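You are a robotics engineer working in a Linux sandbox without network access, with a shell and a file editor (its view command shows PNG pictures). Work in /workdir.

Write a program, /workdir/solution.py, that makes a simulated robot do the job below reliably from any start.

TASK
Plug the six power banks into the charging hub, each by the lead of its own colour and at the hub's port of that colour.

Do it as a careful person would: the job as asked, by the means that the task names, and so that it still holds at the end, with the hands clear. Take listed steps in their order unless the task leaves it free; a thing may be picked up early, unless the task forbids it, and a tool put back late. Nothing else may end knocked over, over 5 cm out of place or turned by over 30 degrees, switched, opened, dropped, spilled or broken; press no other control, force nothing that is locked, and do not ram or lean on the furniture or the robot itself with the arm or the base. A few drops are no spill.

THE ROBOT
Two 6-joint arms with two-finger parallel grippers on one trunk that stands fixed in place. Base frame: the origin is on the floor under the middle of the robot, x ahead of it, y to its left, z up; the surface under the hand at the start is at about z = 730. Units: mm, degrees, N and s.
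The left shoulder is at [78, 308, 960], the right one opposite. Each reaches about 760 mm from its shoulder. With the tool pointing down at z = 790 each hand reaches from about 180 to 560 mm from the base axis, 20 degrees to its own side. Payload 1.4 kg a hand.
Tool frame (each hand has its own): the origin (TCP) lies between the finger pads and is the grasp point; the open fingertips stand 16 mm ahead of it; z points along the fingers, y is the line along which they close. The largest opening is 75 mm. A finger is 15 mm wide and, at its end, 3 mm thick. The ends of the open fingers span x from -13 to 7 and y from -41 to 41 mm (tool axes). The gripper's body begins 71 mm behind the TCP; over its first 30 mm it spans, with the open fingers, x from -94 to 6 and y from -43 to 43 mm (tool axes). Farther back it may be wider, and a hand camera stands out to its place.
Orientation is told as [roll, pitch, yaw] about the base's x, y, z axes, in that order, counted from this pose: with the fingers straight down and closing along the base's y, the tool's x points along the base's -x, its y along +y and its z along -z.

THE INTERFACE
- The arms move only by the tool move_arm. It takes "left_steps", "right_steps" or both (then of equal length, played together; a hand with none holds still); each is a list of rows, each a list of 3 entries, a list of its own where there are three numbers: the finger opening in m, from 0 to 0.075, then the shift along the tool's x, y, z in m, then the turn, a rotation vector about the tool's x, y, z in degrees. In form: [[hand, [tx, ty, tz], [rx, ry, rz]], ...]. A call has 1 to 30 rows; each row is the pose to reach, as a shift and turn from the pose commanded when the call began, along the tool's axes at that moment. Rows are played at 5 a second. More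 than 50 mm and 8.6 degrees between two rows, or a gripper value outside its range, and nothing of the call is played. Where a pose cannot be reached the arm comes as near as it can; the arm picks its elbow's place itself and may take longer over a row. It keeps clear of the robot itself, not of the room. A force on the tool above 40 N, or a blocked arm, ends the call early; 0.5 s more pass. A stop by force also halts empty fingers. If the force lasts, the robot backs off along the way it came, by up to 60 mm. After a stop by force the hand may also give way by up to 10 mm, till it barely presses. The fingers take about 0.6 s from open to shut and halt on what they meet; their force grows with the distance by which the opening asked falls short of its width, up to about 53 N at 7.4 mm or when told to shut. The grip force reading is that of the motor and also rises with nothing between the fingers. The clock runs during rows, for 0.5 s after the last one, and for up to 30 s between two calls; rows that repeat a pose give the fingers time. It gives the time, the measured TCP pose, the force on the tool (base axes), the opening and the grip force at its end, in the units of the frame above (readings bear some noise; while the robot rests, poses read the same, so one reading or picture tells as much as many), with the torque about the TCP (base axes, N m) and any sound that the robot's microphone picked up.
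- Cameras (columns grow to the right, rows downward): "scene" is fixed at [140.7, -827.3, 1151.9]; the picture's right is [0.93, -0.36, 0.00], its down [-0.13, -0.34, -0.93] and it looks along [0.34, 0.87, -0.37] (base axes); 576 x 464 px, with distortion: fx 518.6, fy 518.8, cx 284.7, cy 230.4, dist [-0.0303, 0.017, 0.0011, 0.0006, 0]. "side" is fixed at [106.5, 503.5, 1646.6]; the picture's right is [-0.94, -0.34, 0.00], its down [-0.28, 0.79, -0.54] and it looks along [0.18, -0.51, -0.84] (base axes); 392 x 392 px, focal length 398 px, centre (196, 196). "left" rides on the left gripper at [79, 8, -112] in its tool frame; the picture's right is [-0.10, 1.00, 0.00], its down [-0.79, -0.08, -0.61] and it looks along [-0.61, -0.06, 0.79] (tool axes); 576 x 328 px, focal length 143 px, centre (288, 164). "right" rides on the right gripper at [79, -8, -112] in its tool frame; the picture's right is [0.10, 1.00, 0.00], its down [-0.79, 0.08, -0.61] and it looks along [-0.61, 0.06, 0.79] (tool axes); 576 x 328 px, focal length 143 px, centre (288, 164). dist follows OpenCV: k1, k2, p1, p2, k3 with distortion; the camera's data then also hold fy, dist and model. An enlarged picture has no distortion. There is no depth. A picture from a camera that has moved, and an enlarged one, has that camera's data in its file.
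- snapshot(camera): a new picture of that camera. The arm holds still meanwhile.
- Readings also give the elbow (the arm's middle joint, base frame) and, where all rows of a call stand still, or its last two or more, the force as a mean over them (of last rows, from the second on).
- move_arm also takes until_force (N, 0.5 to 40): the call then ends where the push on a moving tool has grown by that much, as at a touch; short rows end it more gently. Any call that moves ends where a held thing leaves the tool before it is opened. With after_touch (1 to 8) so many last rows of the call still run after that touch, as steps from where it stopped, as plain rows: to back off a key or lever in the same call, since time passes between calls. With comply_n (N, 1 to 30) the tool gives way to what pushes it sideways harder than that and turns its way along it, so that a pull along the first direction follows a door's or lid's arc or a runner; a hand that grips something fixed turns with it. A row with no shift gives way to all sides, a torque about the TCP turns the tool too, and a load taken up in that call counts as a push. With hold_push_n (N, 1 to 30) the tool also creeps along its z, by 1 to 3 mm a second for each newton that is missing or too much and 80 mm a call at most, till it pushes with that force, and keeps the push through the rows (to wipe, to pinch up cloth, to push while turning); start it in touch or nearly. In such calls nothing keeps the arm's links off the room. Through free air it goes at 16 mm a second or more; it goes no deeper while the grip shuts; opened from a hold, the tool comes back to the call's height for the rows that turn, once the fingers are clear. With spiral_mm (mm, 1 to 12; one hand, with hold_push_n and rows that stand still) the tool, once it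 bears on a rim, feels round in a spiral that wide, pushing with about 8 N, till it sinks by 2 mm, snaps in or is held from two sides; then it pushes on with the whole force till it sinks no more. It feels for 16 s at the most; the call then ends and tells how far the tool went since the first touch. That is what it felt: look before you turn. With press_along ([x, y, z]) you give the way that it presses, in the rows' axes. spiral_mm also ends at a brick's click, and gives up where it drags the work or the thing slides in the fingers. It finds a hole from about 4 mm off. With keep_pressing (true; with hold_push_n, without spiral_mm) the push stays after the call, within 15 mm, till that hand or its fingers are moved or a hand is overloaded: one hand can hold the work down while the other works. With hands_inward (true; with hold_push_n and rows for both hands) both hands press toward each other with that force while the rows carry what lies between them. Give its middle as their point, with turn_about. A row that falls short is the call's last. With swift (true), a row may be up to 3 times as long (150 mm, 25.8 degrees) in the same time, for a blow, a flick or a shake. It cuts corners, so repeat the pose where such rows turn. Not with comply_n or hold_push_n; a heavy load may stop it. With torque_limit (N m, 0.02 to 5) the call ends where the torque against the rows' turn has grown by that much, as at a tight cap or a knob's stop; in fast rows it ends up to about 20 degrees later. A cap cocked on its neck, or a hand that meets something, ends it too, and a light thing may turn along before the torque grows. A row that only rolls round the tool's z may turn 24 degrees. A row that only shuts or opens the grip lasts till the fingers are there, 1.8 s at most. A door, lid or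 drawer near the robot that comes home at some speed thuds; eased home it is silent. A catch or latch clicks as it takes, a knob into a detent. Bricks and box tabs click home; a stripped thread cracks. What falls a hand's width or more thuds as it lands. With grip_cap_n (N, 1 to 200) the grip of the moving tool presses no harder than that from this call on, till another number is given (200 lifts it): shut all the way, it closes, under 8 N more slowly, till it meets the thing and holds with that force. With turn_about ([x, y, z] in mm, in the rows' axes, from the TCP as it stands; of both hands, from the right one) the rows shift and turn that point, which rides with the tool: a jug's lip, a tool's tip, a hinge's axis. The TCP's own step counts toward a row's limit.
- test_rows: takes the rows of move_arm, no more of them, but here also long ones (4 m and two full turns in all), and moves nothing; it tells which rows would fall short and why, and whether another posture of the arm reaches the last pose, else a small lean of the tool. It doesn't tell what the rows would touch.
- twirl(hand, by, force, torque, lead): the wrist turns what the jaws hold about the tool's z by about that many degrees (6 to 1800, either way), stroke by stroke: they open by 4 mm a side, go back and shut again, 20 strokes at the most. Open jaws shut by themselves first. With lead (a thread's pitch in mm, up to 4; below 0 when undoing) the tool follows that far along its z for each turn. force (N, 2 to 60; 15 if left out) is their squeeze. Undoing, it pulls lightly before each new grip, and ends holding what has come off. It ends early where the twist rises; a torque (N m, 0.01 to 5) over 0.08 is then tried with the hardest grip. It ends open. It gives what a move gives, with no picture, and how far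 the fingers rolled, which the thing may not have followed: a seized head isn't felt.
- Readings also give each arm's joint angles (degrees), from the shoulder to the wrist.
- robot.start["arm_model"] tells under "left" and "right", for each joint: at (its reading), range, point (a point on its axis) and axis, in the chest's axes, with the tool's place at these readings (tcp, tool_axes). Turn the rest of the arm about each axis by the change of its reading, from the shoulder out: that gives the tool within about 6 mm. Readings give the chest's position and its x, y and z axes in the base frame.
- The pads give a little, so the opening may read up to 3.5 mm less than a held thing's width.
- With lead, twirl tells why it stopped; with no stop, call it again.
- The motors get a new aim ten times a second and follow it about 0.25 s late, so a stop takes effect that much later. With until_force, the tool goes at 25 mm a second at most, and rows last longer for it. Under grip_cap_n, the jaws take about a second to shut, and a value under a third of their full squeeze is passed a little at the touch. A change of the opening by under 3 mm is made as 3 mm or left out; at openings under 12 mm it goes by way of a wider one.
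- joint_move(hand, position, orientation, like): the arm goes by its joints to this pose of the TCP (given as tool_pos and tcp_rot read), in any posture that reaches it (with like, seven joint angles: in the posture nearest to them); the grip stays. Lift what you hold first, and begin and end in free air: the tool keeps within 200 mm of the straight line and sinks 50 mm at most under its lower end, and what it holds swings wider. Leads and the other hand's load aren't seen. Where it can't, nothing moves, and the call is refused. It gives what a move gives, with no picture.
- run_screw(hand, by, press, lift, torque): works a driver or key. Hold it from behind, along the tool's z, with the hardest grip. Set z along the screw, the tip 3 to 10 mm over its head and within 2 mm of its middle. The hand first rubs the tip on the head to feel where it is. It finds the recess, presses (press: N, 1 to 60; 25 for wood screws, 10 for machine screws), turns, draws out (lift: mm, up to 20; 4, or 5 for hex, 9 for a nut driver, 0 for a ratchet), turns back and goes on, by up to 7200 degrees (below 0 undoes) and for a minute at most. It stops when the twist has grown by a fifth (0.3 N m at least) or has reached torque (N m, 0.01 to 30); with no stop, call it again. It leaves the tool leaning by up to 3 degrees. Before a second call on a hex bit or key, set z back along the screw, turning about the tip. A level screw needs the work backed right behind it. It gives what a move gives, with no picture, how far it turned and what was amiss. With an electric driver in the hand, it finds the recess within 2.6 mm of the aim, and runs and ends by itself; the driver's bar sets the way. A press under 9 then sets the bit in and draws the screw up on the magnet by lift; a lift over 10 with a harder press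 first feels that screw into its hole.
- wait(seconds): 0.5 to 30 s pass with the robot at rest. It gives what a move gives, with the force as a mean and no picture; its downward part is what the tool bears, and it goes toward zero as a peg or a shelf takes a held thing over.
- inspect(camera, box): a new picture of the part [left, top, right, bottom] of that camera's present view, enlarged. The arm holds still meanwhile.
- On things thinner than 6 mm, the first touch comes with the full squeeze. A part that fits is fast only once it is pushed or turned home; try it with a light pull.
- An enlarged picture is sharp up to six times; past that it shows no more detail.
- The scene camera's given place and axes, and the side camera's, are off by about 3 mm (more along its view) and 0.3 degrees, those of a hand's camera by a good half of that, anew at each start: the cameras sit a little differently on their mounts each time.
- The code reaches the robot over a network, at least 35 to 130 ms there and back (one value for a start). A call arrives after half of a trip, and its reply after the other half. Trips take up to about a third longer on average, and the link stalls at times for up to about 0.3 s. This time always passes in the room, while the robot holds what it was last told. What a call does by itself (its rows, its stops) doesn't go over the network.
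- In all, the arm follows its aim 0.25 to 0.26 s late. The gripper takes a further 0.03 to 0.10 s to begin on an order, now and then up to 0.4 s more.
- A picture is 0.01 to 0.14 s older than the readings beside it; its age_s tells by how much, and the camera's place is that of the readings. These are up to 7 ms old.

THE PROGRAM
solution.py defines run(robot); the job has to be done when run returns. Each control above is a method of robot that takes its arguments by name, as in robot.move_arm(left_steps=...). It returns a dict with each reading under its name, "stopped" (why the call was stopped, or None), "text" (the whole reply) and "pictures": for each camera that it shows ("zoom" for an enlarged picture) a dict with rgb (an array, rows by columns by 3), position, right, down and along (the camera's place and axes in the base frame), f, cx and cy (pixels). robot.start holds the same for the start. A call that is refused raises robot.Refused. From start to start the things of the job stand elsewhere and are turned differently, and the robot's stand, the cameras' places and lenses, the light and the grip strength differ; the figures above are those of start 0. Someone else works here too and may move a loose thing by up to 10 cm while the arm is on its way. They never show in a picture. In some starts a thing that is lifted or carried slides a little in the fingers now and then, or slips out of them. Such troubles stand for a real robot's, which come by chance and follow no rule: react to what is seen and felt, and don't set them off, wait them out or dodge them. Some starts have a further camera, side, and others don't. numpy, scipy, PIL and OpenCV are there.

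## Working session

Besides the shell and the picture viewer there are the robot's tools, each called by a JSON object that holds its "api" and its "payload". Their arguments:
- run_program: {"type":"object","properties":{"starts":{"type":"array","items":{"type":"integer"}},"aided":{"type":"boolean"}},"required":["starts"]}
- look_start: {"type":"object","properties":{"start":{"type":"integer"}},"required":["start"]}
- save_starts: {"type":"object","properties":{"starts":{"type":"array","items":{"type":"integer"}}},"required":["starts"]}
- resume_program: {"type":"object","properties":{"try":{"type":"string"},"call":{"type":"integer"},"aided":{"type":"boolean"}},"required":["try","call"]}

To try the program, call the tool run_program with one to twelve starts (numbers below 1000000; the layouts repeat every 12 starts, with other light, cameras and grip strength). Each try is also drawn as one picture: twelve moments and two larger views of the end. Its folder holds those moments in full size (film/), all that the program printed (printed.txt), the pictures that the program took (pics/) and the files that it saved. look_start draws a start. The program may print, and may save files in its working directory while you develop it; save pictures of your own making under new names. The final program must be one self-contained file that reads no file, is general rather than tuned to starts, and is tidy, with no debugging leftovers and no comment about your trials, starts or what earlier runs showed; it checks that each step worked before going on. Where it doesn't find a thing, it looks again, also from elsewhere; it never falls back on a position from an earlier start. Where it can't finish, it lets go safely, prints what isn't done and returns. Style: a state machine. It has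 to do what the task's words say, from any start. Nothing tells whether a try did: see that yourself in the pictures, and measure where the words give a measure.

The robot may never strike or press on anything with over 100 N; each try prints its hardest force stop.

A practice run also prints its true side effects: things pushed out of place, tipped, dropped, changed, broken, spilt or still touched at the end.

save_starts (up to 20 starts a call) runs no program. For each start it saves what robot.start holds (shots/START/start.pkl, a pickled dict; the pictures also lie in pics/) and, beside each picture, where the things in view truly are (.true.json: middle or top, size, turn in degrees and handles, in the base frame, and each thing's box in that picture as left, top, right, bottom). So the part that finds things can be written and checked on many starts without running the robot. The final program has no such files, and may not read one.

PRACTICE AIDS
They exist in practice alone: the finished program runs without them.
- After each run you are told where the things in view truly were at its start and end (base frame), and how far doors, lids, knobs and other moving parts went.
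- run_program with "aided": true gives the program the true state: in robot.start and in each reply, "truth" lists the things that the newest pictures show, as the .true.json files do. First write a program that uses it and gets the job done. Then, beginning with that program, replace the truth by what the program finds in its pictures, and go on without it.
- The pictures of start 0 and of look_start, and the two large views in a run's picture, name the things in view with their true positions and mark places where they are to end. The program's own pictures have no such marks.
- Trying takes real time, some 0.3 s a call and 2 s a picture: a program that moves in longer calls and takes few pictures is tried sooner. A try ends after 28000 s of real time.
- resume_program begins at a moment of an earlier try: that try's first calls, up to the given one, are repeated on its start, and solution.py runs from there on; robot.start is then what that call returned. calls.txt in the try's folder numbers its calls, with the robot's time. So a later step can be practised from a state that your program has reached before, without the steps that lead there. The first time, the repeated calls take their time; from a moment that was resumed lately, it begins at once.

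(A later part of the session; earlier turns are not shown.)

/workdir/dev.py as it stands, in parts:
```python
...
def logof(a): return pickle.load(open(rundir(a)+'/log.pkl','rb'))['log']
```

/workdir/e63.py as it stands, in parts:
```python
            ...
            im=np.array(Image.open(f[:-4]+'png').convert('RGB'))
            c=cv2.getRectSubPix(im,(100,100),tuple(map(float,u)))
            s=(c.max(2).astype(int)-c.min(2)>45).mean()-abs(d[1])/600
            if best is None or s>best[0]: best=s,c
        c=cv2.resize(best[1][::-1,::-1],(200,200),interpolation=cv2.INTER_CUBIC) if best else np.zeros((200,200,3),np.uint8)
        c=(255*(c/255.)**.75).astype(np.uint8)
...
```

View /workdir/v/m.png

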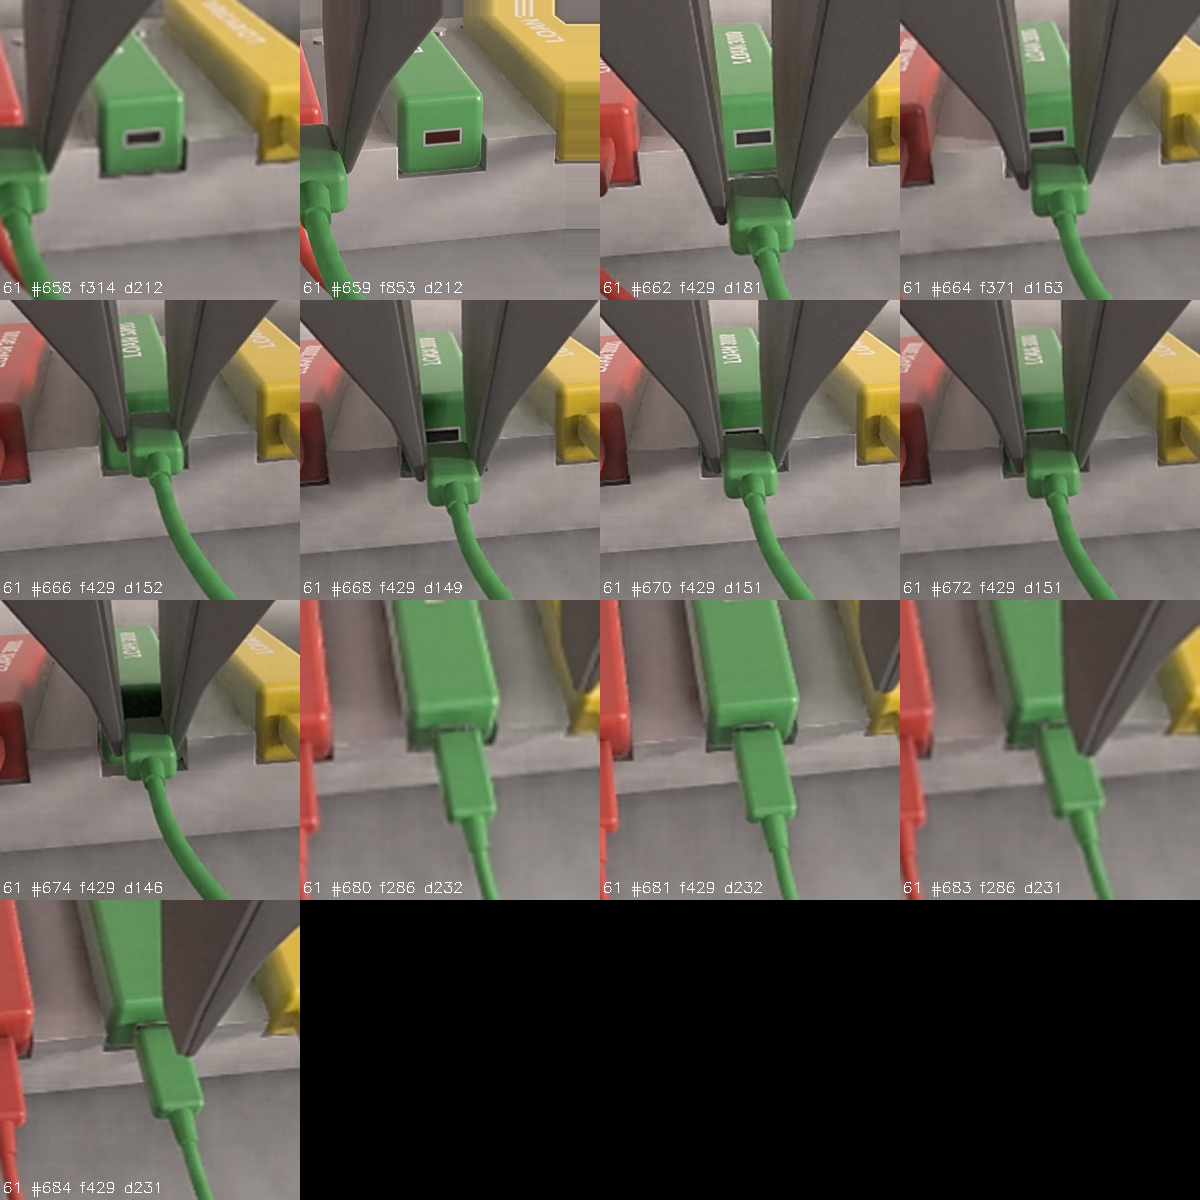

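```bash
cd /workdir && grep -n "def scan" -A34 src/h_job.py | grep -v "#D"; grep -n "def look_down" -A14 src/h_job.py | grep -v "#D"; grep -n "heard" src/*.py; cat > solution.py <<'E'
def run(robot):
    s = robot.start
    print(s['text'][:1500])
    print(s.get('heard'))
    for t in s.get('truth', []):
        print(t)
    r = robot.inspect(camera='left', box=[200, 100, 392, 210])
    print(r['text'][:400])
    for t in r.get('truth', []):
        print(t)
E
```

```text
525:    def scan(self):
526-        """Looks over the table for the plugs that come next, and from more standpoints while no lead shows both."""
527-        self.held = self.plan = None
528-        if any('pop' in arm.sounds for arm in self.arms):
529-            return self.review
530-        sought, side = self.next_ends(), self.arm.sign
531-        standpoints = [(np.clip(end.place[0] + 10, -200, -80), end.place[1], 170)
532-                       for end in sought if end.place is not None and len(sought) < 3]
533-        standpoints += [(x, side * y, z) for x, z, ys in ((-120, 170, (200, 50, -50, -200)), (-230, 170, (-200, 0, 200)),
534-                                                         (-40, 130, (290, 140, 20, -100, -290))) for y in ys]
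535-        for end in sought:
536-            end.plug = None
537-        for count, place in enumerate(standpoints):
538-            whole = [end.plug and (end.partner.plug or end.partner not in sought) for end in sought]
539-            if any(whole) if count > 6 else all(whole) and len(sought) < 3:
540-                break
541-            self.assign(self.look_down(place), sought)
542-        for end in sought:
543-            end.follow(self.plan, self.ends)
544-            if end.partner in sought and len(end.line) > 75:
545-                end.side = np.sign(turning(end.line))
546-                end.partner.side = -end.side
547-        return self.choose
548-
549-    def choose(self):
550-        """Picks the lead to go on with, so that none ends up under many others, and the end of it that goes first.
551-
552-        An end that is hard to get at goes first, while the lead can still be tugged freely. Otherwise the large plug
553-        does, as the hub bears a pull better than a bank, unless that would strand or bury the small one.
554-        """
555-        sought = self.next_ends()
556-        if not sought:
557-            return self.finish if self.reviewed else self.review
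558-        trouble = {end: min(grasp.cost() for grasp in grasps(end.plug)) if end.plug else 4 * AWKWARD for end in sought}
559-        leads = {end.colour: [each for each in sought if each.colour == end.colour] for end in sought}
198:    def look_down(self, place, tilt=None):
199-        """Goes to a standpoint over the table, and gives the plan with what shows from there."""
200-        tilt = np.interp(place[0], [-220, -120, -60, -40], [-15, -3, -3, 12]) if tilt is None else tilt
201-        arm = self.use(self.nearer_arm(place[1]))
202-        arm.offsets, arm.opening = arm.usual_offsets, OPEN
203-        arm.move(arm.within_reach(tool(place, tilt)), pace=45)
204-        view = arm.look(carry(arm.where(), [0, 0, place[2]]) * [1, 1, 0] - [5, 0, 0], 2)
205-        arm.register(view, self.station.parts())
206-        return self.chart(view)
207-
208-    def assign(self, plan, ends):
209-        """Gives each of these ends the surest plug of its kind so far. Of two at one place, only the surer counts."""
210-        for colour in {end.colour for end in ends}:
211-            for plug, end in product(plan.plugs(colour), ends):
212-                if (end.colour, end.shape) == (colour, plug.shape) and (not end.plug or plug.trust > end.plug.trust):
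src/d_arm.py:51:        self.sounds |= {sound for sound in ('snap', 'pop') if sound in reply.get('heard', '')}
```

{"api": "resume_program", "payload": {"try": "061_start61", "call": 619, "aided": true}}

```text
start 61: the program ran to its end; ended at 827 s after 1 calls; force stops 1, the hardest at 40 N; side effects: bank green is still touched; loan green small is still touched; picture: runs/062_start61/film.png
truly, at the start (base frame, mm): orange lead middle [297.0, 267.0, 733.0]; orange large plug middle [414.0, 303.0, 734.0], turned -70.0 degrees; orange small plug middle [397.0, 340.0, 734.0], turned -62.0 degrees; red lead middle [343.0, 228.0, 733.0]; red large plug middle [471.0, 245.0, 734.0], turned -92.0 degrees; red small plug middle [458.0, 201.0, 734.0], turned -86.0 degrees; blue lead middle [347.0, 136.0, 732.0]; blue large plug middle [455.0, 75.0, 734.0], turned -109.0 degrees; blue small plug middle [469.0, 117.0, 734.0], turned -109.0 degrees; yellow lead middle [372.0, 26.0, 732.0]; yellow large plug middle [495.0, 11.0, 734.0], turned -107.0 degrees; yellow small plug middle [482.0, -31.0, 734.0], turned -107.0 degrees; purple lead middle [321.0, -157.0, 732.0]; purple large plug middle [444.0, -140.0, 734.0], turned -72.0 degrees; purple small plug middle [430.0, -98.0, 734.0], turned -72.0 degrees; green lead middle [270.0, -236.0, 732.0]
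truly, at the end (base frame, mm): orange lead middle [410.0, -103.0, 747.0]; orange large plug middle [517.0, -40.0, 764.0], turned -90.0 degrees; orange small plug middle [518.0, -170.0, 764.0], turned -90.0 degrees; red lead middle [435.0, 191.0, 746.0]; red large plug middle [517.0, 68.0, 764.0], turned -90.0 degrees; red small plug middle [518.0, 315.0, 764.0], turned -90.0 degrees; blue lead middle [429.0, -11.0, 744.0]; blue large plug middle [517.0, 104.0, 764.0], turned -90.0 degrees; blue small plug middle [517.0, -125.0, 764.0], turned -90.0 degrees; yellow lead middle [428.0, 112.0, 746.0]; yellow large plug middle [517.0, -4.0, 764.0], turned -90.0 degrees; yellow small plug middle [517.0, 225.0, 764.0], turned -90.0 degrees; purple lead middle [436.0, -92.0, 749.0]; purple large plug middle [517.0, 32.0, 764.0], turned -89.0 degrees; purple small plug middle [517.0, -215.0, 764.0], turned -90.0 degrees; green lead middle [409.0, 199.0, 747.0]
ange lead', 'centre': [410.0, -103.0, 747.0], 'corners': [[334.0, -87.0, 734.0], [336.0, -115.0, 732.0], [501.0, -170.0, 764.0], [498.0, -40.0, 764.0]], 'top_z': 764.0}
{'name': 'orange large plug', 'centre': [517.0, -40.0, 764.0], 'size': [16.0, 9.0, 43.0], 'yaw': -90.0, 'tilt': 90, 'foot_top_z': [759.0, 769.0]}
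{'name': 'orange small plug', 'centre': [518.0, -170.0, 764.0], 'size': [12.0, 8.0, 38.0], 'yaw': -90.0, 'tilt': 90, 'foot_top_z': [760.0, 768.0]}
{'name': 'red lead', 'centre': [435.0, 191.0, 746.0], 'corners': [[467.0, 301.0, 757.0], [463.0, 81.0, 758.0], [498.0, 68.0, 764.0], [500.0, 314.0, 764.0]], 'top_z': 764.0}
{'name': 'red large plug', 'centre': [517.0, 68.0, 764.0], 'size': [16.0, 9.0, 43.0], 'yaw': -90.0, 'tilt': 90, 'foot_top_z': [759.0, 769.0]}
{'name': 'red small plug', 'centre': [518.0, 315.0, 764.0], 'size': [12.0, 8.0, 38.0], 'yaw': -90.0, 'tilt': 90, 'foot_top_z': [760.0, 768.0]}
{'name': 'blue lead', 'centre': [429.0, -11.0, 744.0], 'corners': [[365.0, -2.0, 733.0], [365.0, -19.0, 732.0], [500.0, -125.0, 764.0], [498.0, 104.0, 763.0]], 'top_z': 764.0}
{'name': 'blue large plug', 'centre': [517.0, 104.0, 764.0], 'size': [16.0, 9.0, 43.0], 'yaw': -90.0, 'tilt': 91, 'foot_top_z': [759.0, 769.0]}
{'name': 'blue small plug', 'centre': [517.0, -125.0, 764.0], 'size': [12.0, 8.0, 38.0], 'yaw': -90.0, 'tilt': 90, 'foot_top_z': [760.0, 768.0]}
{'name': 'yellow lead', 'centre': [428.0, 112.0, 746.0], 'corners': [[363.0, 121.0, 732.0], [363.0, 103.0, 733.0], [498.0, -4.0, 764.0], [500.0, 225.0, 764.0]], 'top_z': 764.0}
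{'name': 'yellow large plug', 'centre': [517.0, -4.0, 764.0], 'size': [16.0, 9.0, 43.0], 'yaw': -90.0, 'tilt': 90, 'foot_top_z': [759.0, 769.0]}
{'name': 'yellow small plug', 'centre': [517.0, 225.0, 764.0], 'size': [12.0, 8.0, 38.0], 'yaw': -90.0, 'tilt': 90, 'foot_top_z': [760.0, 768.0]}
{'name': 'purple lead', 'centre': [436.0, -92.0, 749.0], 'corners': [[470.0, 23.0, 760.0], [465.0, -201.0, 758.0], [500.0, -215.0, 764.0], [498.0, 32.0, 764.0]], 'top_z': 764.0}
{'name': 'purple large plug', 'centre': [517.0, 32.0, 764.0], 'size': [16.0, 9.0, 43.0], 'yaw': -89.0, 'tilt': 91, 'foot_top_z': [759.0, 769.0]}
{'name': 'purple small plug', 'centre': [517.0, -215.0, 764.0], 'size': [12.0, 8.0, 38.0], 'yaw': -90.0, 'tilt': 90, 'foot_top_z': [760.0, 768.0]}
{'name': 'green lead', 'centre': [409.0, 199.0, 747.0], 'corners': [[331.0, 208.0, 733.0], [334.0, 178.0, 732.0], [498.0, 140.0, 764.0], [499.0, 270.0, 766.0]], 'top_z': 766.0}
```

```bash
cd /workdir && cp final_062.py solution.py; head -c 2600 runs/062_start61/printed.txt; echo ....; grep -n "green" runs/062_start61/printed.txt | cut -c1-260
```

```text
t: 826.9
left_tool_pos: [517.7, 271.7, 778.4]
left_tcp_rot: [-0.1, -35.1, -1.7]
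left_ft_force: [-2.7, 0.2, 0.9]
left_wrist_torque: [-0.01, -0.02, -0.03]
left_finger_gap: 11.2
left_finger_force: 59.3
left_joint angles: [3.8, 35.7, 0.0, 111.8, -2.5, 91.1, 1.7]
left_elbow: [234.1, 289.0, 1174.1]
right_tool_pos: [342.7, -406.5, 935.6]
right_tcp_rot: [-1.0, -12.9, 4.8]
right_ft_force: [1.5, -0.2, 0.2]
right_wrist_torque: [-0.04, 0.0, 0.0]
right_finger_gap: 74.9
right_finger_force: 0.0
right_joint angles: [-19.7, 4.8, 0.0, 108.9, 54.2, 85.6, -23.9]
right_elbow: [100.0, -313.9, 1222.9]
left joints allow a turn about the tool's z of: [120.0, -120.0]
chest position: [0.1, -0.0, 959.9]
chest axes: [[1.0, 0.0, 0.0], [0.0, 1.0, 0.0], [0.0, 0.0, 1.0]]
heard: snap
stops so far: 1, the hardest at 40 N
snap
{'name': 'orange lead', 'centre': [410.0, -103.0, 747.0], 'corners': [[334.0, -87.0, 734.0], [336.0, -115.0, 732.0], [501.0, -170.0, 764.0], [498.0, -40.0, 764.0]], 'top_z': 764.0}
{'name': 'orange large plug', 'centre': [517.0, -40.0, 764.0], 'size': [16.0, 9.0, 43.0], 'yaw': -90.0, 'tilt': 90, 'foot_top_z': [759.0, 769.0]}
{'name': 'orange small plug', 'centre': [518.0, -170.0, 764.0], 'size': [12.0, 8.0, 38.0], 'yaw': -90.0, 'tilt': 90, 'foot_top_z': [760.0, 768.0]}
{'name': 'red lead', 'centre': [435.0, 191.0, 746.0], 'corners': [[467.0, 301.0, 757.0], [463.0, 81.0, 758.0], [498.0, 68.0, 764.0], [500.0, 314.0, 764.0]], 'top_z': 764.0}
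{'name': 'red large plug', 'centre': [517.0, 68.0, 764.0], 'size': [16.0, 9.0, 43.0], 'yaw': -90.0, 'tilt': 90, 'foot_top_z': [759.0, 769.0]}
{'name': 'red small plug', 'centre': [518.0, 315.0, 764.0], 'size': [12.0, 8.0, 38.0], 'yaw': -90.0, 'tilt': 90, 'foot_top_z': [760.0, 768.0]}
{'name': 'blue lead', 'centre': [429.0, -11.0, 744.0], 'corners': [[365.0, -2.0, 733.0], [365.0, -19.0, 732.0], [500.0, -125.0, 764.0], [498.0, 104.0, 763.0]], 'top_z': 764.0}
{'name': 'blue large plug', 'centre': [517.0, 104.0, 764.0], 'size': [16.0, 9.0, 43.0], 'yaw': -90.0, 'tilt': 91, 'foot_top_z': [759.0, 769.0]}
{'name': 'blue small plug', 'centre': [517.0, -125.0, 764.0], 'size': [12.0, 8.0, 38.0], 'yaw': -90.0, 'tilt': 90, 'foot_top_z': [760.0, 768.0]}
{'name': 'yellow lead', 'centre': [428.0, 112.0, 746.0], 'corners': [[363.0, 121.0, 732.0], [363.0, 103.0, 733.0], [498.0, -4.0, 764.0], [500.0, 225.0, 764.0]], 'top_z': 764.0}
{'name': 'yellow large plug', 'centre': [517.0, -4.0, 764.0], 'size': [16.0, 9.0, 43.0], 'yaw': -90.0, 'tilt': 90, 'foot_top_z': [759.0, 769.0]}
{'name': 'yellow small plug', 'centre': [517.0, 225.0, 764.0], 'size': [12.0, ....
39:{'name': 'green lead', 'centre': [409.0, 199.0, 747.0], 'corners': [[331.0, 208.0, 733.0], [334.0, 178.0, 732.0], [498.0, 140.0, 764.0], [499.0, 270.0, 766.0]], 'top_z': 766.0}
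56:{'name': 'green lead', 'centre': [409.0, 199.0, 747.0], 'corners': [[331.0, 208.0, 733.0], [334.0, 178.0, 732.0], [498.0, 140.0, 764.0], [499.0, 270.0, 766.0]], 'top_z': 766.0}
```

```bash
cd /workdir
ls -d runs/05[23]_* runs/04[17]_* runs/03[67]_* | tr '\n' ' '; echo; for s in 47 48 49 50 51 52; do grep -m2 -i "hub\|station" runs/052_start$s/out.txt | cut -c1-150; done; cat dev.py | head -70; cat e26.py
```

```text
runs/036_start12 runs/036_start14 runs/036_start15 runs/036_start16 runs/036_start18 runs/036_start23 runs/037_start13 runs/037_start17 runs/037_start19 runs/037_start20 runs/037_start21 runs/037_start22 runs/041_start24 runs/041_start25 runs/041_start26 runs/041_start27 runs/041_start28 runs/041_start29 runs/041_start30 runs/041_start31 runs/041_start32 runs/041_start33 runs/041_start34 runs/041_start35 runs/047_start41 runs/047_start42 runs/047_start43 runs/047_start44 runs/047_start45 runs/047_start46 runs/052_start47 runs/052_start48 runs/052_start49 runs/052_start50 runs/052_start51 runs/052_start52 runs/053_start53 runs/053_start54 runs/053_start55 runs/053_start56 runs/053_start57 runs/053_start58 
import pickle,glob,time,json,sys
dbg=print
from PIL import Image
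for f in sorted(glob.glob('/workdir/src/[a-y]_*.py')): exec(compile(open(f).read(),f,'exec'))
np.set_printoptions(suppress=True,linewidth=170,precision=2)
def draw(view, T, parts, edges=(), scale=2, flip=True):
    im = cv2.resize(view.rgb, None, fx=scale, fy=scale, interpolation=cv2.INTER_CUBIC)
    P = lambda u: tuple(int(round(v)) for v in (u + 0.5) * scale - 0.5)
    for p in parts:
        got = p.outline(view, T, 0.5)
        if got:
            for u in got[1]: cv2.circle(im, P(u), 0, (255, 255, 255), -1)
    for e in edges:
        if e.view is view:
            for u, r in zip(e.pixels, e.misfit(T)): cv2.circle(im, P(u), 2 if scale>1.5 else 1, (0, 255, 255) if abs(r) < 0.8 else (255, 0, 255), -1)
    return im[::-1, ::-1] if flip else im
def sheet(ims,cols,name='/workdir/v/m.png'):
    h=max(i.shape[0] for i in ims); w=max(i.shape[1] for i in ims); rows=(len(ims)+cols-1)//cols
    W=np.zeros((rows*h,cols*w,3),np.uint8)
    for k,i in enumerate(ims): W[k//cols*h:k//cols*h+i.shape[0],k%cols*w:k%cols*w+i.shape[1]]=i
    Image.fromarray(W).save(name)
def lastrun(n=1): return sorted(glob.glob('/workdir/runs/*'))[-n]
def view_of(L):
    R=L['read']
    if 'rgb' not in L: L['rgb']=cv2.imdecode(L['jpg'],1)
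    v=View(dict(rgb=L['rgb'],f=L['f'],cx=L['c'][0],cy=L['c'][1],right=R[:3,0],down=R[:3,1],along=R[:3,2],position=R[:3,3]),L['cast']); v.q=L['q']; v.T=L['T']; v.fingers=L.get('fingers',[]); return v
class Fake:
    def __init__(s,n): s.start=pickle.load(open(f'/workdir/shots/{n%12}/start.pkl','rb'))

PAL=np.array([[255,0,0],[255,130,0],[255,255,0],[0,200,0],[0,80,255],[200,0,255],[30,30,30],[150,150,150]],np.uint8)
def rundir(a): return sorted(glob.glob('/workdir/runs/%s*'%a))[0]
def logof(a): return pickle.load(open(rundir(a)+'/log.pkl','rb'))['log']
# e26.py RUN colour shape port : review views of one port
from dev import *
r=sys.argv[1]; L=logof(r); ims=[]
for a in sys.argv[2:]:
  c,s,p=a.split(','); e=End(int(c),LARGE if s=='L' else SMALL,float(p)); n=0
  for i,l in enumerate(L):
    if l['tag']=='review' and abs(l['f']-429)<10 and abs(l['T'][1,3]-e.port[1])<100 and n<6:
        v=view_of(l); n+=1
        x,y=np.mgrid[25:-65:-.4,45:-45:-.4]; P=np.stack([x,y+e.port[1],0*x+33],-1)
        im=cv2.remap((255*(v.rgb/255.)**.75).astype(np.uint8),v.project(P).astype(np.float32),None,cv2.INTER_LINEAR)
        d=e.depth_in(v); cv2.putText(im,'%d %s reg%s'%(i,None if d is None else round(d-e.shape.seated,1),L[i-1].get('reg')),(2,14),0,.5,(255,255,255)); ims.append(im)
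sheet(ims,6)
```

```bash
cd /workdir && cat > e65.py <<'E'
from dev import *
for s in range(24,36):
    try: L=logof('041_start%d'%s)
    except Exception as e: print(s,e); continue
    d=np.array([l['read'][:3,3]-l['T'][:3,3] for l in L if 'T' in l and 'read' in l][10:])
    print(s%12,np.median(d,0))
E
python e65.py; for d in runs/05[23]_* runs/047_* runs/041_* runs/03[67]_*; do echo -n "$d:$(ls $d/pics 2>/dev/null | wc -l):$(ls $d | grep -c log.pkl) "; done; df -h /workdir | tail -1
```

```text
24 [Errno 2] No such file or directory: '/workdir/runs/041_start24/log.pkl'
25 [Errno 2] No such file or directory: '/workdir/runs/041_start25/log.pkl'
2 [524.29 -45.49 730.64]
27 [Errno 2] No such file or directory: '/workdir/runs/041_start27/log.pkl'
4 [531.46  -4.19 729.36]
29 [Errno 2] No such file or directory: '/workdir/runs/041_start29/log.pkl'
6 [529.51 100.79 728.76]
31 [Errno 2] No such file or directory: '/workdir/runs/041_start31/log.pkl'
32 [Errno 2] No such file or directory: '/workdir/runs/041_start32/log.pkl'
33 [Errno 2] No such file or directory: '/workdir/runs/041_start33/log.pkl'
34 [Errno 2] No such file or directory: '/workdir/runs/041_start34/log.pkl'
35 [Errno 2] No such file or directory: '/workdir/runs/041_start35/log.pkl'
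runs/052_start47:586:1 runs/052_start48:650:1 runs/052_start49:590:1 runs/052_start50:488:1 runs/052_start51:520:1 runs/052_start52:520:1 runs/053_start53:510:0 runs/053_start54:534:0 runs/053_start55:794:0 runs/053_start56:554:0 runs/053_start57:1026:0 runs/053_start58:586:0 runs/047_start41:528:1 runs/047_start42:590:1 runs/047_start43:658:1 runs/047_start44:636:1 runs/047_start45:892:1 runs/047_start46:654:1 runs/041_start24:46:0 runs/041_start25:48:0 runs/041_start26:1124:1 runs/041_start27:62:0 runs/041_start28:986:1 runs/041_start29:58:0 runs/041_start30:660:1 runs/041_start31:28:0 runs/041_start32:14:0 runs/041_start33:34:0 runs/041_start34:26:0 runs/041_start35:40:0 runs/036_start12:558:1 runs/036_start14:536:1 runs/036_start15:688:1 runs/036_start16:518:1 runs/036_start18:500:1 runs/036_start23:760:1 runs/037_start13:658:1 runs/037_start17:512:1 runs/037_start19:630:1 runs/037_start20:614:1 runs/037_start21:562:1 runs/037_start22:512:1 /dev/vda        252G   16G   67G  19% /
```

```bash
cd /workdir && cat > e65.py <<'E'
from dev import *
for s in range(41,47):
    L=logof('047_start%d'%s)
    d=np.array([l['read'][:3,3]-l['T'][:3,3] for l in L if 'T' in l and 'read' in l][10:])
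    print(s%12,np.median(d,0))
E
python e65.py; sed -i 's/^    r,hy=a.split(.:.); hy=float(hy)/    r=a; hy=HY[int(a[-2:])%12]/; s/^ims=\[\]/ims=[]; HY=json.load(open("hy.json"))/; s/(200,200)/(S,S)/; s/(200,200,3)/(S,S,3)/; s/(2,192)/(2,S-6)/; s/^from dev import \*/from dev import *\nS=130/; s/sheet(ims,6)/sheet(ims,12)/; s/(100,100)/(70,70)/' e63.py; cat e63.py | head -8
```

```text
5 [531.29  54.32 729.68]
6 [524.79 100.99 730.95]
7 [526.28  53.05 727.53]
8 [528.07   6.79 728.09]
9 [534.34  47.07 729.24]
10 [530.82  51.08 728.15]
# e63.py RUN:huby .. : for every bank port, the last review picture that looks most squarely at it
from dev import *
S=130
ims=[]; HY=json.load(open("hy.json"))
for a in sys.argv[1:]:
    r=a; hy=HY[int(a[-2:])%12]
    fs=sorted(glob.glob(rundir(r)+'/pics/*_zoom.json'),key=lambda f:int(f.split('/')[-1].split('_')[0]))
    V=[]
```

```bash
cd /workdir && echo '[-100,50,-50,0,0,50,100,50,0,50,50,0]' > hy.json && python e63.py 053_start5{3,4,5,6,7,8} 052_start{47,48,49,50,51,52} 047_start4{1,2,3,4,5,6}
```

```text
(no output)
```

View /workdir/v/m.png

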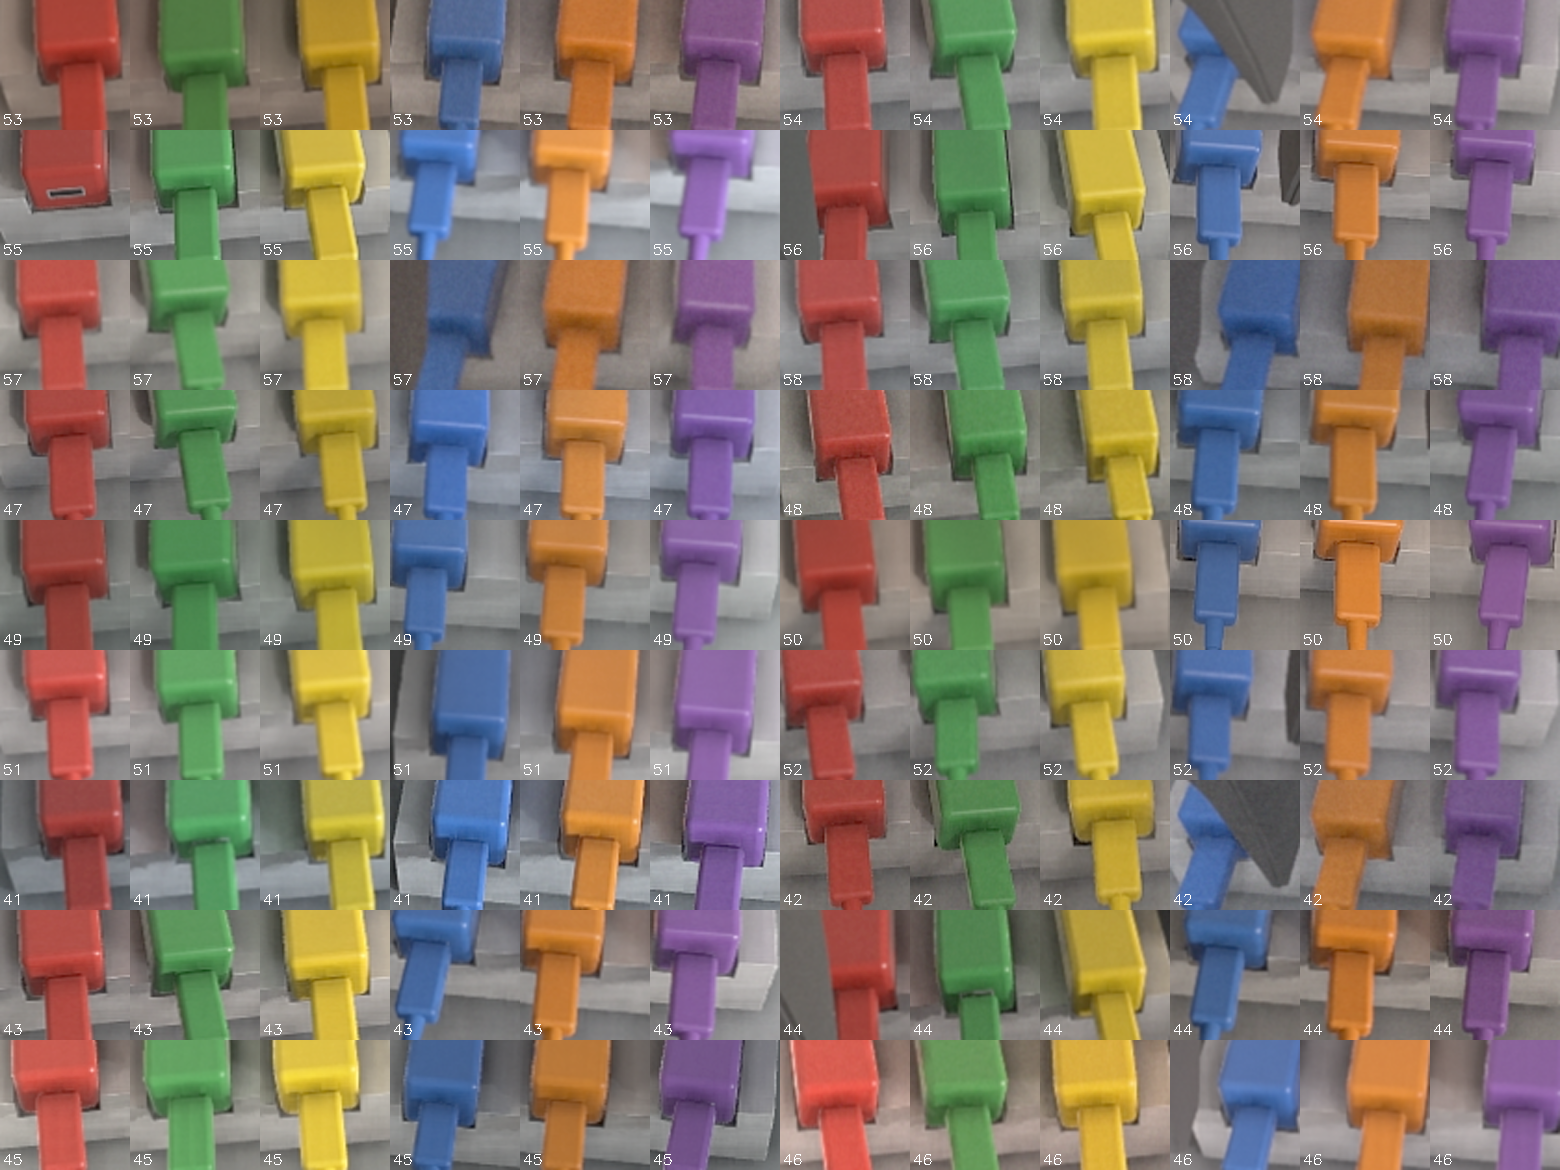

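```bash
cd /workdir && grep -n "review" runs/047_start44/out.txt | cut -c1-420; tail -45 runs/047_start44/out.txt | cut -c1-200; sed -n 1,84p src/h_job.py | grep -v "#D"
```

```text
147:> review  @342 466s
148:review rS[0.5 -0.2] gS[-1.0 -1.0] gL[] bL[0.1 0.3 0.3 0.1 0.3] rL[0.6 0.3 0.3 0.3 0.3] bS[0.0 0.8]
334:> review  @767 1060s
335:review pS[1.0 0.5 0.8] oS[1.0 0.8 0.8] bS[0.5 0.5 0.8] oL[-1.0 -1.0 -1.0] yL[-0.4 -0.7 -1.0 -0.7] pL[0.1 -0.2] rL[-0.4 -0.4 -0.4] bL[-0.4 -0.7] gL[-0.2 0.1 0.3] yS[0.0 0.3] gS[6.6 -1.0 -1.2] rS[0.3 0.0]
  gap 14.6 [-1.2 0.7 2.4]
> offer  @695 964s
  held 0.78 [-1.0 -0.8 0.4] [0.5 -0.6 -1.7] gap 14.6 seat [0.4 -0.8 -1.5 0.5 -0.3 -1.7] #268
  bank blue [23.0 -0.7]
  sighted True #269
  tip [-0.2 -0.9 0.7] #271 
  tip [-0.4 -0.9 0.5] #272 
  go [-0.1 -0.9 0.4]
   ! 984.4 None snap
  tip [8.5 -0.4 0.2] #273 
  F 22
> scan  @712 989s
choose o oS(-180,231,81):-0.0
> study orange small plug @714 991s
  study [-177.6 233.0 4.1] [4.0 0.3 83.0] 1.46 #276
  grasp left firm tilt 30 play 14 sweep 0 cost -0.0 snag 0 shove 0 drop [-164.0 196.0] 77
  lying 0.86 [3.6 0.5 3.8] 7.9 [3.5 1.3 82.9] corner [-1.4 2.5 47.9] #280
  err [-1.7 -0.8 0.8]
  lying 0.79 [1.8 1.1 -3.0] 4.9 [3.4 1.4 83.0] corner [-0.4 -0.4 1.3] #281
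  gap 11.0 [-0.6 -0.1 1.4]
> scan  @736 1017s
choose o oS(-168,192,76):-0.0
> study orange small plug @738 1020s
  study [-165.7 193.4 4.1] [2.8 0.3 78.4] 1.37 #284
  grasp right firm tilt 30 play 14 sweep 0 cost -0.0 snag 0 shove 0 
  lying 0.88 [5.1 -1.5 4.5] 8.6 [1.4 5.8 76.8] corner [-1.5 -1.5 47.6] #286
  err [-1.9 1.1 -2.4]
  lying 0.83 [0.6 1.1 -1.5] 7.1 [1.4 5.6 76.7] corner [-2.4 0.9 0.0] #287
  gap 11.2 [-2.1 0.8 -0.1]
> offer  @752 1037s
  held 0.68 [-0.2 -0.4 -0.3] [0.7 -0.5 1.7] gap 11.2 seat [1.8 -0.4 0.1 0.7 -0.9 1.7] #289
  bank blue [15.0 -1.5]
  bank purple [17.0 -0.2]
  sighted True #290
  tip [1.2 0.3 0.4] #292 
  go [0.6 0.3 0.7]
   ! 1056.2 None snap
  tip [6.9 1.1 -0.3] #293 
  F 21
> scan  @767 1060s
> review  @767 1060s
review pS[1.0 0.5 0.8] oS[1.0 0.8 0.8] bS[0.5 0.5 0.8] oL[-1.0 -1.0 -1.0] yL[-0.4 -0.7 -1.0 -0.7] pL[0.1 -0.2] rL[-0.4 -0.4 -0.4] bL[-0.4 -0.7] gL[-0.2 0.1 0.3] yS[0.0 0.3] gS[6.6 -1.0 -1.2] rS[0.3 0.
> scan  @798 1080s
> finish  @798 1080s
real 1300s cpu 104s calls 800 sim 1084


# ---------------------------------------------------------------- the job

CARRY_HEIGHT = 60.0
NARROW = 2.0
MOST_SETBACKS = 14  # after so many with one plug, it is left as it is
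PATIENCE = 60  # after so many in all, the job is
AWKWARD = 5.0  # the cost of a grasp above which the plug is first tugged into the open
EMPTY = -99.0  # the depth that stands for a port with nothing in it


class End:
    """One end of a lead, with the port that it belongs in.

    plug is how it lies, if that is known, and place is where it last did. side is where it lay of the other end.
    tilts holds the arms that reach its port, each with the tilt of the fingers that it needs.
    shifted holds the arm and the place for each time that it has been laid down.
    stuck counts the times in a row that its cable could not be tugged.
    views are the latest ones of its port from above, and out is how far they show its bank drawn out of the rack.
    """

    def __init__(self, colour, shape, port):
        self.colour, self.shape, self.port = colour, shape, np.array([0, port, PORT_HEIGHT])
        self.name = f'{COLOURS[colour]} {shape.name} plug'
        self.staged = pose((CARRY_HEIGHT - PORT_HEIGHT) * UP) @ self.at_port(-45)
        self.plug = self.place = self.partner = None
        self.line, self.under, self.tilts, self.hook, self.side = [], {}, {}, 0, 1
        self.shifted, self.views, self.out = [], [], 0.0
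        self.seated = self.pushed = False
        self.setbacks = self.moves = self.misgrips = self.repeats = self.stuck = 0

    def at_port(self, depth):
        """The plug's pose in line with its port, with its tip that far in."""
        return pose(self.port + [depth, 0, 0] - self.shape.tip)

    def port_grasp(self, depth, tilt):
        return Grasp(Plug(self.colour, self.shape, self.at_port(depth)), play=11, tilt=tilt)

    def at_ease(self, places):
        """The yaws that the plug takes at these places while the other end is in its port: away from the lead's bend."""
        apart = places[..., :2] - self.partner.port[:2] + [30, 0]
        sideways = np.arccos(np.minimum(norm(apart, axis=-1) / 400, 1)) * np.sign(apart[..., 1])
        return wrap(yaw_of(apart) - np.degrees(sideways))

    def swung(self, T):
        """How the plug that lies at T will lie once the other end is in its port."""
        if abs(T[1, 3] - self.partner.port[1]) < 70:
            return pose([45, 0, 0]) @ T
        return pose(T[:3, 3], euler(yaw=np.clip(self.at_ease(T[:3, 3]), -80, 80)))

    def easy_side(self):
        """The side of the other end's port to which the plug can go without being twisted by its cable."""
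        if abs(angles(self.plug.T)[2]) < 100:
            return np.sign(self.place[1] - self.partner.port[1])
        turned = turning(self.line)
        return self.side if abs(turned) < 45 else np.sign(turned * (180 - abs(turned)))

    def muddled(self):
        """Whether this is a loose lead that had better be laid anew: covered, back to front, looped or doubled."""
        ends = self, self.partner
        if self.partner.seated or self.moves + self.partner.moves > 3:
            return False
        seen = [end for end in ends if end.plug]
        return (any(end.under or abs(angles(end.plug.T)[2]) > 115 or abs(turning(end.line)) > 300 for end in seen)
                or len(seen) == 2 and norm(self.place - self.partner.place) < 16)

    def outward(self, place):
        """How far a place lies to the side of the middle of this lead's two ports. At the ports it is 1."""
        a, b = self.port[1], self.partner.port[1]
        return abs(2 * place[1] - a - b) / abs(a - b)

    def hampers(self, other):
        """How much it hampers the other plug if this lead goes first: by its bow, on its way, or by lying beneath."""
        if other.place is None:
            return 0
        bow = np.interp(self.outward(other.place), [0, 0.3, 0.9, 1.2], [210, 160, 95, 0])
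        harm = np.clip((other.place[0] + bow) / 50 + 0.5, 0, 1) * (0.5 if self.outward(other.port) > 1 else 0.2)
        if not self.seated and self.place is not None:
            harm += 0.1 * ((self.place[1] - other.place[1]) * (self.port[1] - other.place[1]) < 0)
            harm += np.interp(self.under[other.colour], [0, 45, 56], [0.6, 1, 2]) if other.colour in self.under else 0
        return harm

    def follow(self, plan, ends):
```

```bash
cd /workdir && sed -n 1,150p src/b_vision.py | grep -v "#D"; cat src/z_log.py | head -60
```

```text
# ---------------------------------------------------------------- pictures

COLOURS = ('red', 'orange', 'yellow', 'green', 'blue', 'purple')
HUES = np.array([2.0, 23.0, 46.0, 124.0, 221.0, 275.0])
HUE_SPANS = np.array([11.0, 11.0, 12.0, 35.0, 25.0, 25.0])
GAMMA = 1.8
BARE, UNSEEN = -1, -2  # the kinds of pixels that show no colour


def colour_cast(rgb):
    """The gain of each channel, judged by the grey parts of a picture."""
    image = rgb.astype(np.float32)
    high, low = image.max(2), image.min(2)
    grey = image[(high > 60) & (high < 235) & (high - low < 0.3 * high)]
    return np.median(grey / grey.mean(1, keepdims=True), 0)


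class View:
    """A picture with its colours sorted. T is the camera's pose in the station's frame."""

    def __init__(self, picture, cast):
        self.rgb = picture['rgb']
        self.f, self.centre = picture['f'], np.array([picture['cx'], picture['cy']])
        axes = np.stack([picture['right'], picture['down'], picture['along']], 1)
        self.read = self.T = pose(picture['position'], Rotation.from_matrix(axes).as_matrix())
        balanced = (self.rgb / cast).astype(np.float32)
        smooth = cv2.GaussianBlur(balanced, (0, 0), 0.6)
        self.hue, saturation, value = cv2.split(cv2.cvtColor(smooth / 255, cv2.COLOR_RGB2HSV))
        self.purity = saturation * value / (value + 0.06)
        off = abs(wrap(self.hue[..., None] - HUES.astype(np.float32)))
        vivid = (self.purity > 0.28) & (saturation * value > 0.06) & (off.min(2) < 25)
        self.kind = np.where(vivid, off.argmin(2), BARE).astype(np.int8)
        self.light = cv2.GaussianBlur((balanced / 160) ** GAMMA * (160 / GAMMA), (0, 0), 0.6)
        self.tinted = {None: np.dstack([self.light, smooth.min(2)])}

    def layers(self, colour):
        """The light of each pixel, and how purely it shows that colour; for None, how white it is."""
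        if colour not in self.tinted:
            share = np.clip((HUE_SPANS[colour] - abs(wrap(self.hue - HUES[colour]))) / 6 + 0.5, 0, 1)
            self.tinted[colour] = np.dstack([self.light, self.purity * share]).astype(np.float32)
        return self.tinted[colour]

    def foreign(self, colour):
        """Which pixels show another colour than that, or lie right beside such."""
        return cv2.dilate(((self.kind >= 0) & (self.kind != colour)).astype(np.uint8), np.ones((5, 5)))

    def masked(self, solids):
        """The kind of each pixel, without what shows of the fingers and of these solids."""
        kind = self.kind.copy()
        for solid in solids + [carry(self.T, finger) for finger in self.fingers]:
            if carry(inv(self.T), solid)[:, 2].min() > 5:
                corners = np.clip(self.project(solid), -2e4, 2e4).astype(np.int32)
                cv2.fillConvexPoly(kind, cv2.convexHull(corners), UNSEEN)
        return kind

    def project(self, points, T=None):
        seen = carry(inv(self.T if T is None else T), points)
        return seen[..., :2] / np.maximum(seen[..., 2:], 1.0) * self.f + self.centre

    def kinds_of(self, pixels, solids=None):
        """The kinds of a grid of pixels. With solids, those and the fingers count as unseen."""
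        kind = self.kind if solids is None else self.masked(solids)
        return cv2.remap(kind, pixels.astype(np.float32), None, cv2.INTER_NEAREST, borderValue=UNSEEN)

    def kinds_at(self, places, solids=None):
        return self.kinds_of(self.project(places), solids)

    def on_level(self, pixels, z):
        """Where the rays of these pixels meet the level z."""
        flat = (np.asarray(pixels, float) - self.centre) / self.f
        rays = flat @ self.T[:3, :2].T + self.T[:3, 2]
        return self.T[:3, 3] + rays * (z - self.T[2, 3]) / np.minimum(rays[..., 2:], -1e-3)

    def patches(self):
        """The colour and the middle of each whole, four-cornered patch."""
        found = []
        for colour in range(len(COLOURS)):
            count, index, stats, _ = cv2.connectedComponentsWithStats((self.kind == colour).astype(np.uint8))
            for i, (x, y, w, h, area) in enumerate(stats[1:count], 1):
                if area < 25 or min(x, y) < 3 or x + w > index.shape[1] - 3 or y + h > index.shape[0] - 3:
                    continue
                m = cv2.moments((index[y:y + h, x:x + w] == i).astype(np.uint8))
                fill = area ** 2 / (12 * np.sqrt(max(m['mu20'] * m['mu02'] - m['mu11'] ** 2, 1e-6)))
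                if 0.97 < fill < 1.08:
                    found.append((colour, np.array([x + m['m10'] / area, y + m['m01'] / area])))
        return found


def rounded_box(low, high, radius):
    """Points whose hull is a box, or a flat plate, with rounded edges."""
    low, high = np.array(low, float), np.array(high, float)
    radii = np.minimum(radius, (high - low) / 2)
    arc = np.radians(np.linspace(0, 90, 5))
    ball = np.array([[np.cos(u) * np.cos(v), np.sin(u) * np.cos(v), np.sin(v)] for u in arc for v in arc])
    if radius and not radii.all():
        ball = np.zeros((5, 3))
        ball[:, radii > 0] = np.stack([np.cos(arc), np.sin(arc)], 1)
    signs = np.array(np.meshgrid(*[[-1, 1]] * 3)).reshape(3, -1, 1).transpose(1, 2, 0)
    points = (low + high) / 2 + signs * ((high - low) / 2 - radii + ball * radii)
    return np.unique(points.reshape(-1, 3).round(3), axis=0)


class Part:
    """A convex solid of one colour, a hole in that colour, or (with no colour) a thin bright rim.

    A buried part may have cables on it, so its edges against other colours don't count.
    """

    def __init__(self, solid, colour, hole=False, shown=None, faint=0.25, buried=False):
        self.solid, self.colour, self.sign = solid, colour, -1 if hole else 1
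        self.shown, self.faint, self.buried = shown, faint, buried

    def outline(self, view, T, spacing=1.5):
        """Points on the silhouette: in the part's frame, in the picture, their normals, pixels per mm."""
        seen = carry(inv(view.T) @ T, self.solid)
        if seen[:, 2].min() < 25:
            return None
        pixels = seen[:, :2] / seen[:, 2:] * view.f + view.centre
        size = np.array(view.kind.shape[::-1])
        if (pixels.max(0) < 0).any() or (pixels.min(0) > size).any():
            return None
        ring = cv2.convexHull(pixels.astype(np.float32), returnPoints=False)[:, 0]
        ring = np.r_[ring, ring[0]]
        run = np.r_[0, np.cumsum(norm(np.diff(pixels[ring], axis=0), axis=1))]
        step = max(spacing * view.f / seen[:, 2].mean(), 2.0)
        marks = np.arange(step / 2, run[-1], step)
        i = np.searchsorted(run, marks) - 1
        a, b, t = ring[i], ring[i + 1], (marks - run[i]) / (run[i + 1] - run[i])
        t = t / seen[b, 2] / (t / seen[b, 2] + (1 - t) / seen[a, 2])
        points = self.solid[a] + t[:, None] * (self.solid[b] - self.solid[a])
        side = pixels[b] - pixels[a]
        normals = side[:, ::-1] * [1, -1] / norm(side, axis=1, keepdims=True)
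        scale = view.f / (seen[a, 2] + t * (seen[b, 2] - seen[a, 2]))
        pixels = view.project(carry(T, points))
        keep = (pixels > 5).all(1) & (pixels < size - 6).all(1)
        if self.shown:
            keep &= self.shown(points)
        return (points[keep], pixels[keep], normals[keep], scale[keep]) if keep.any() else None


class Edges:
    """The outline of a part as it is found in a view, within reach mm of where it is expected."""

    def __init__(self, view, part, outline, reach):
        points, pixels, normals, scale = outline
        span = int(max(2, np.ceil(reach * scale.mean())))
        flank = int(np.clip(round(0.5 * scale.mean()), 2, 3))
        steps = np.arange(-span - flank - 1, span + flank + 2)cat: src/z_log.py: No such file or directory
```

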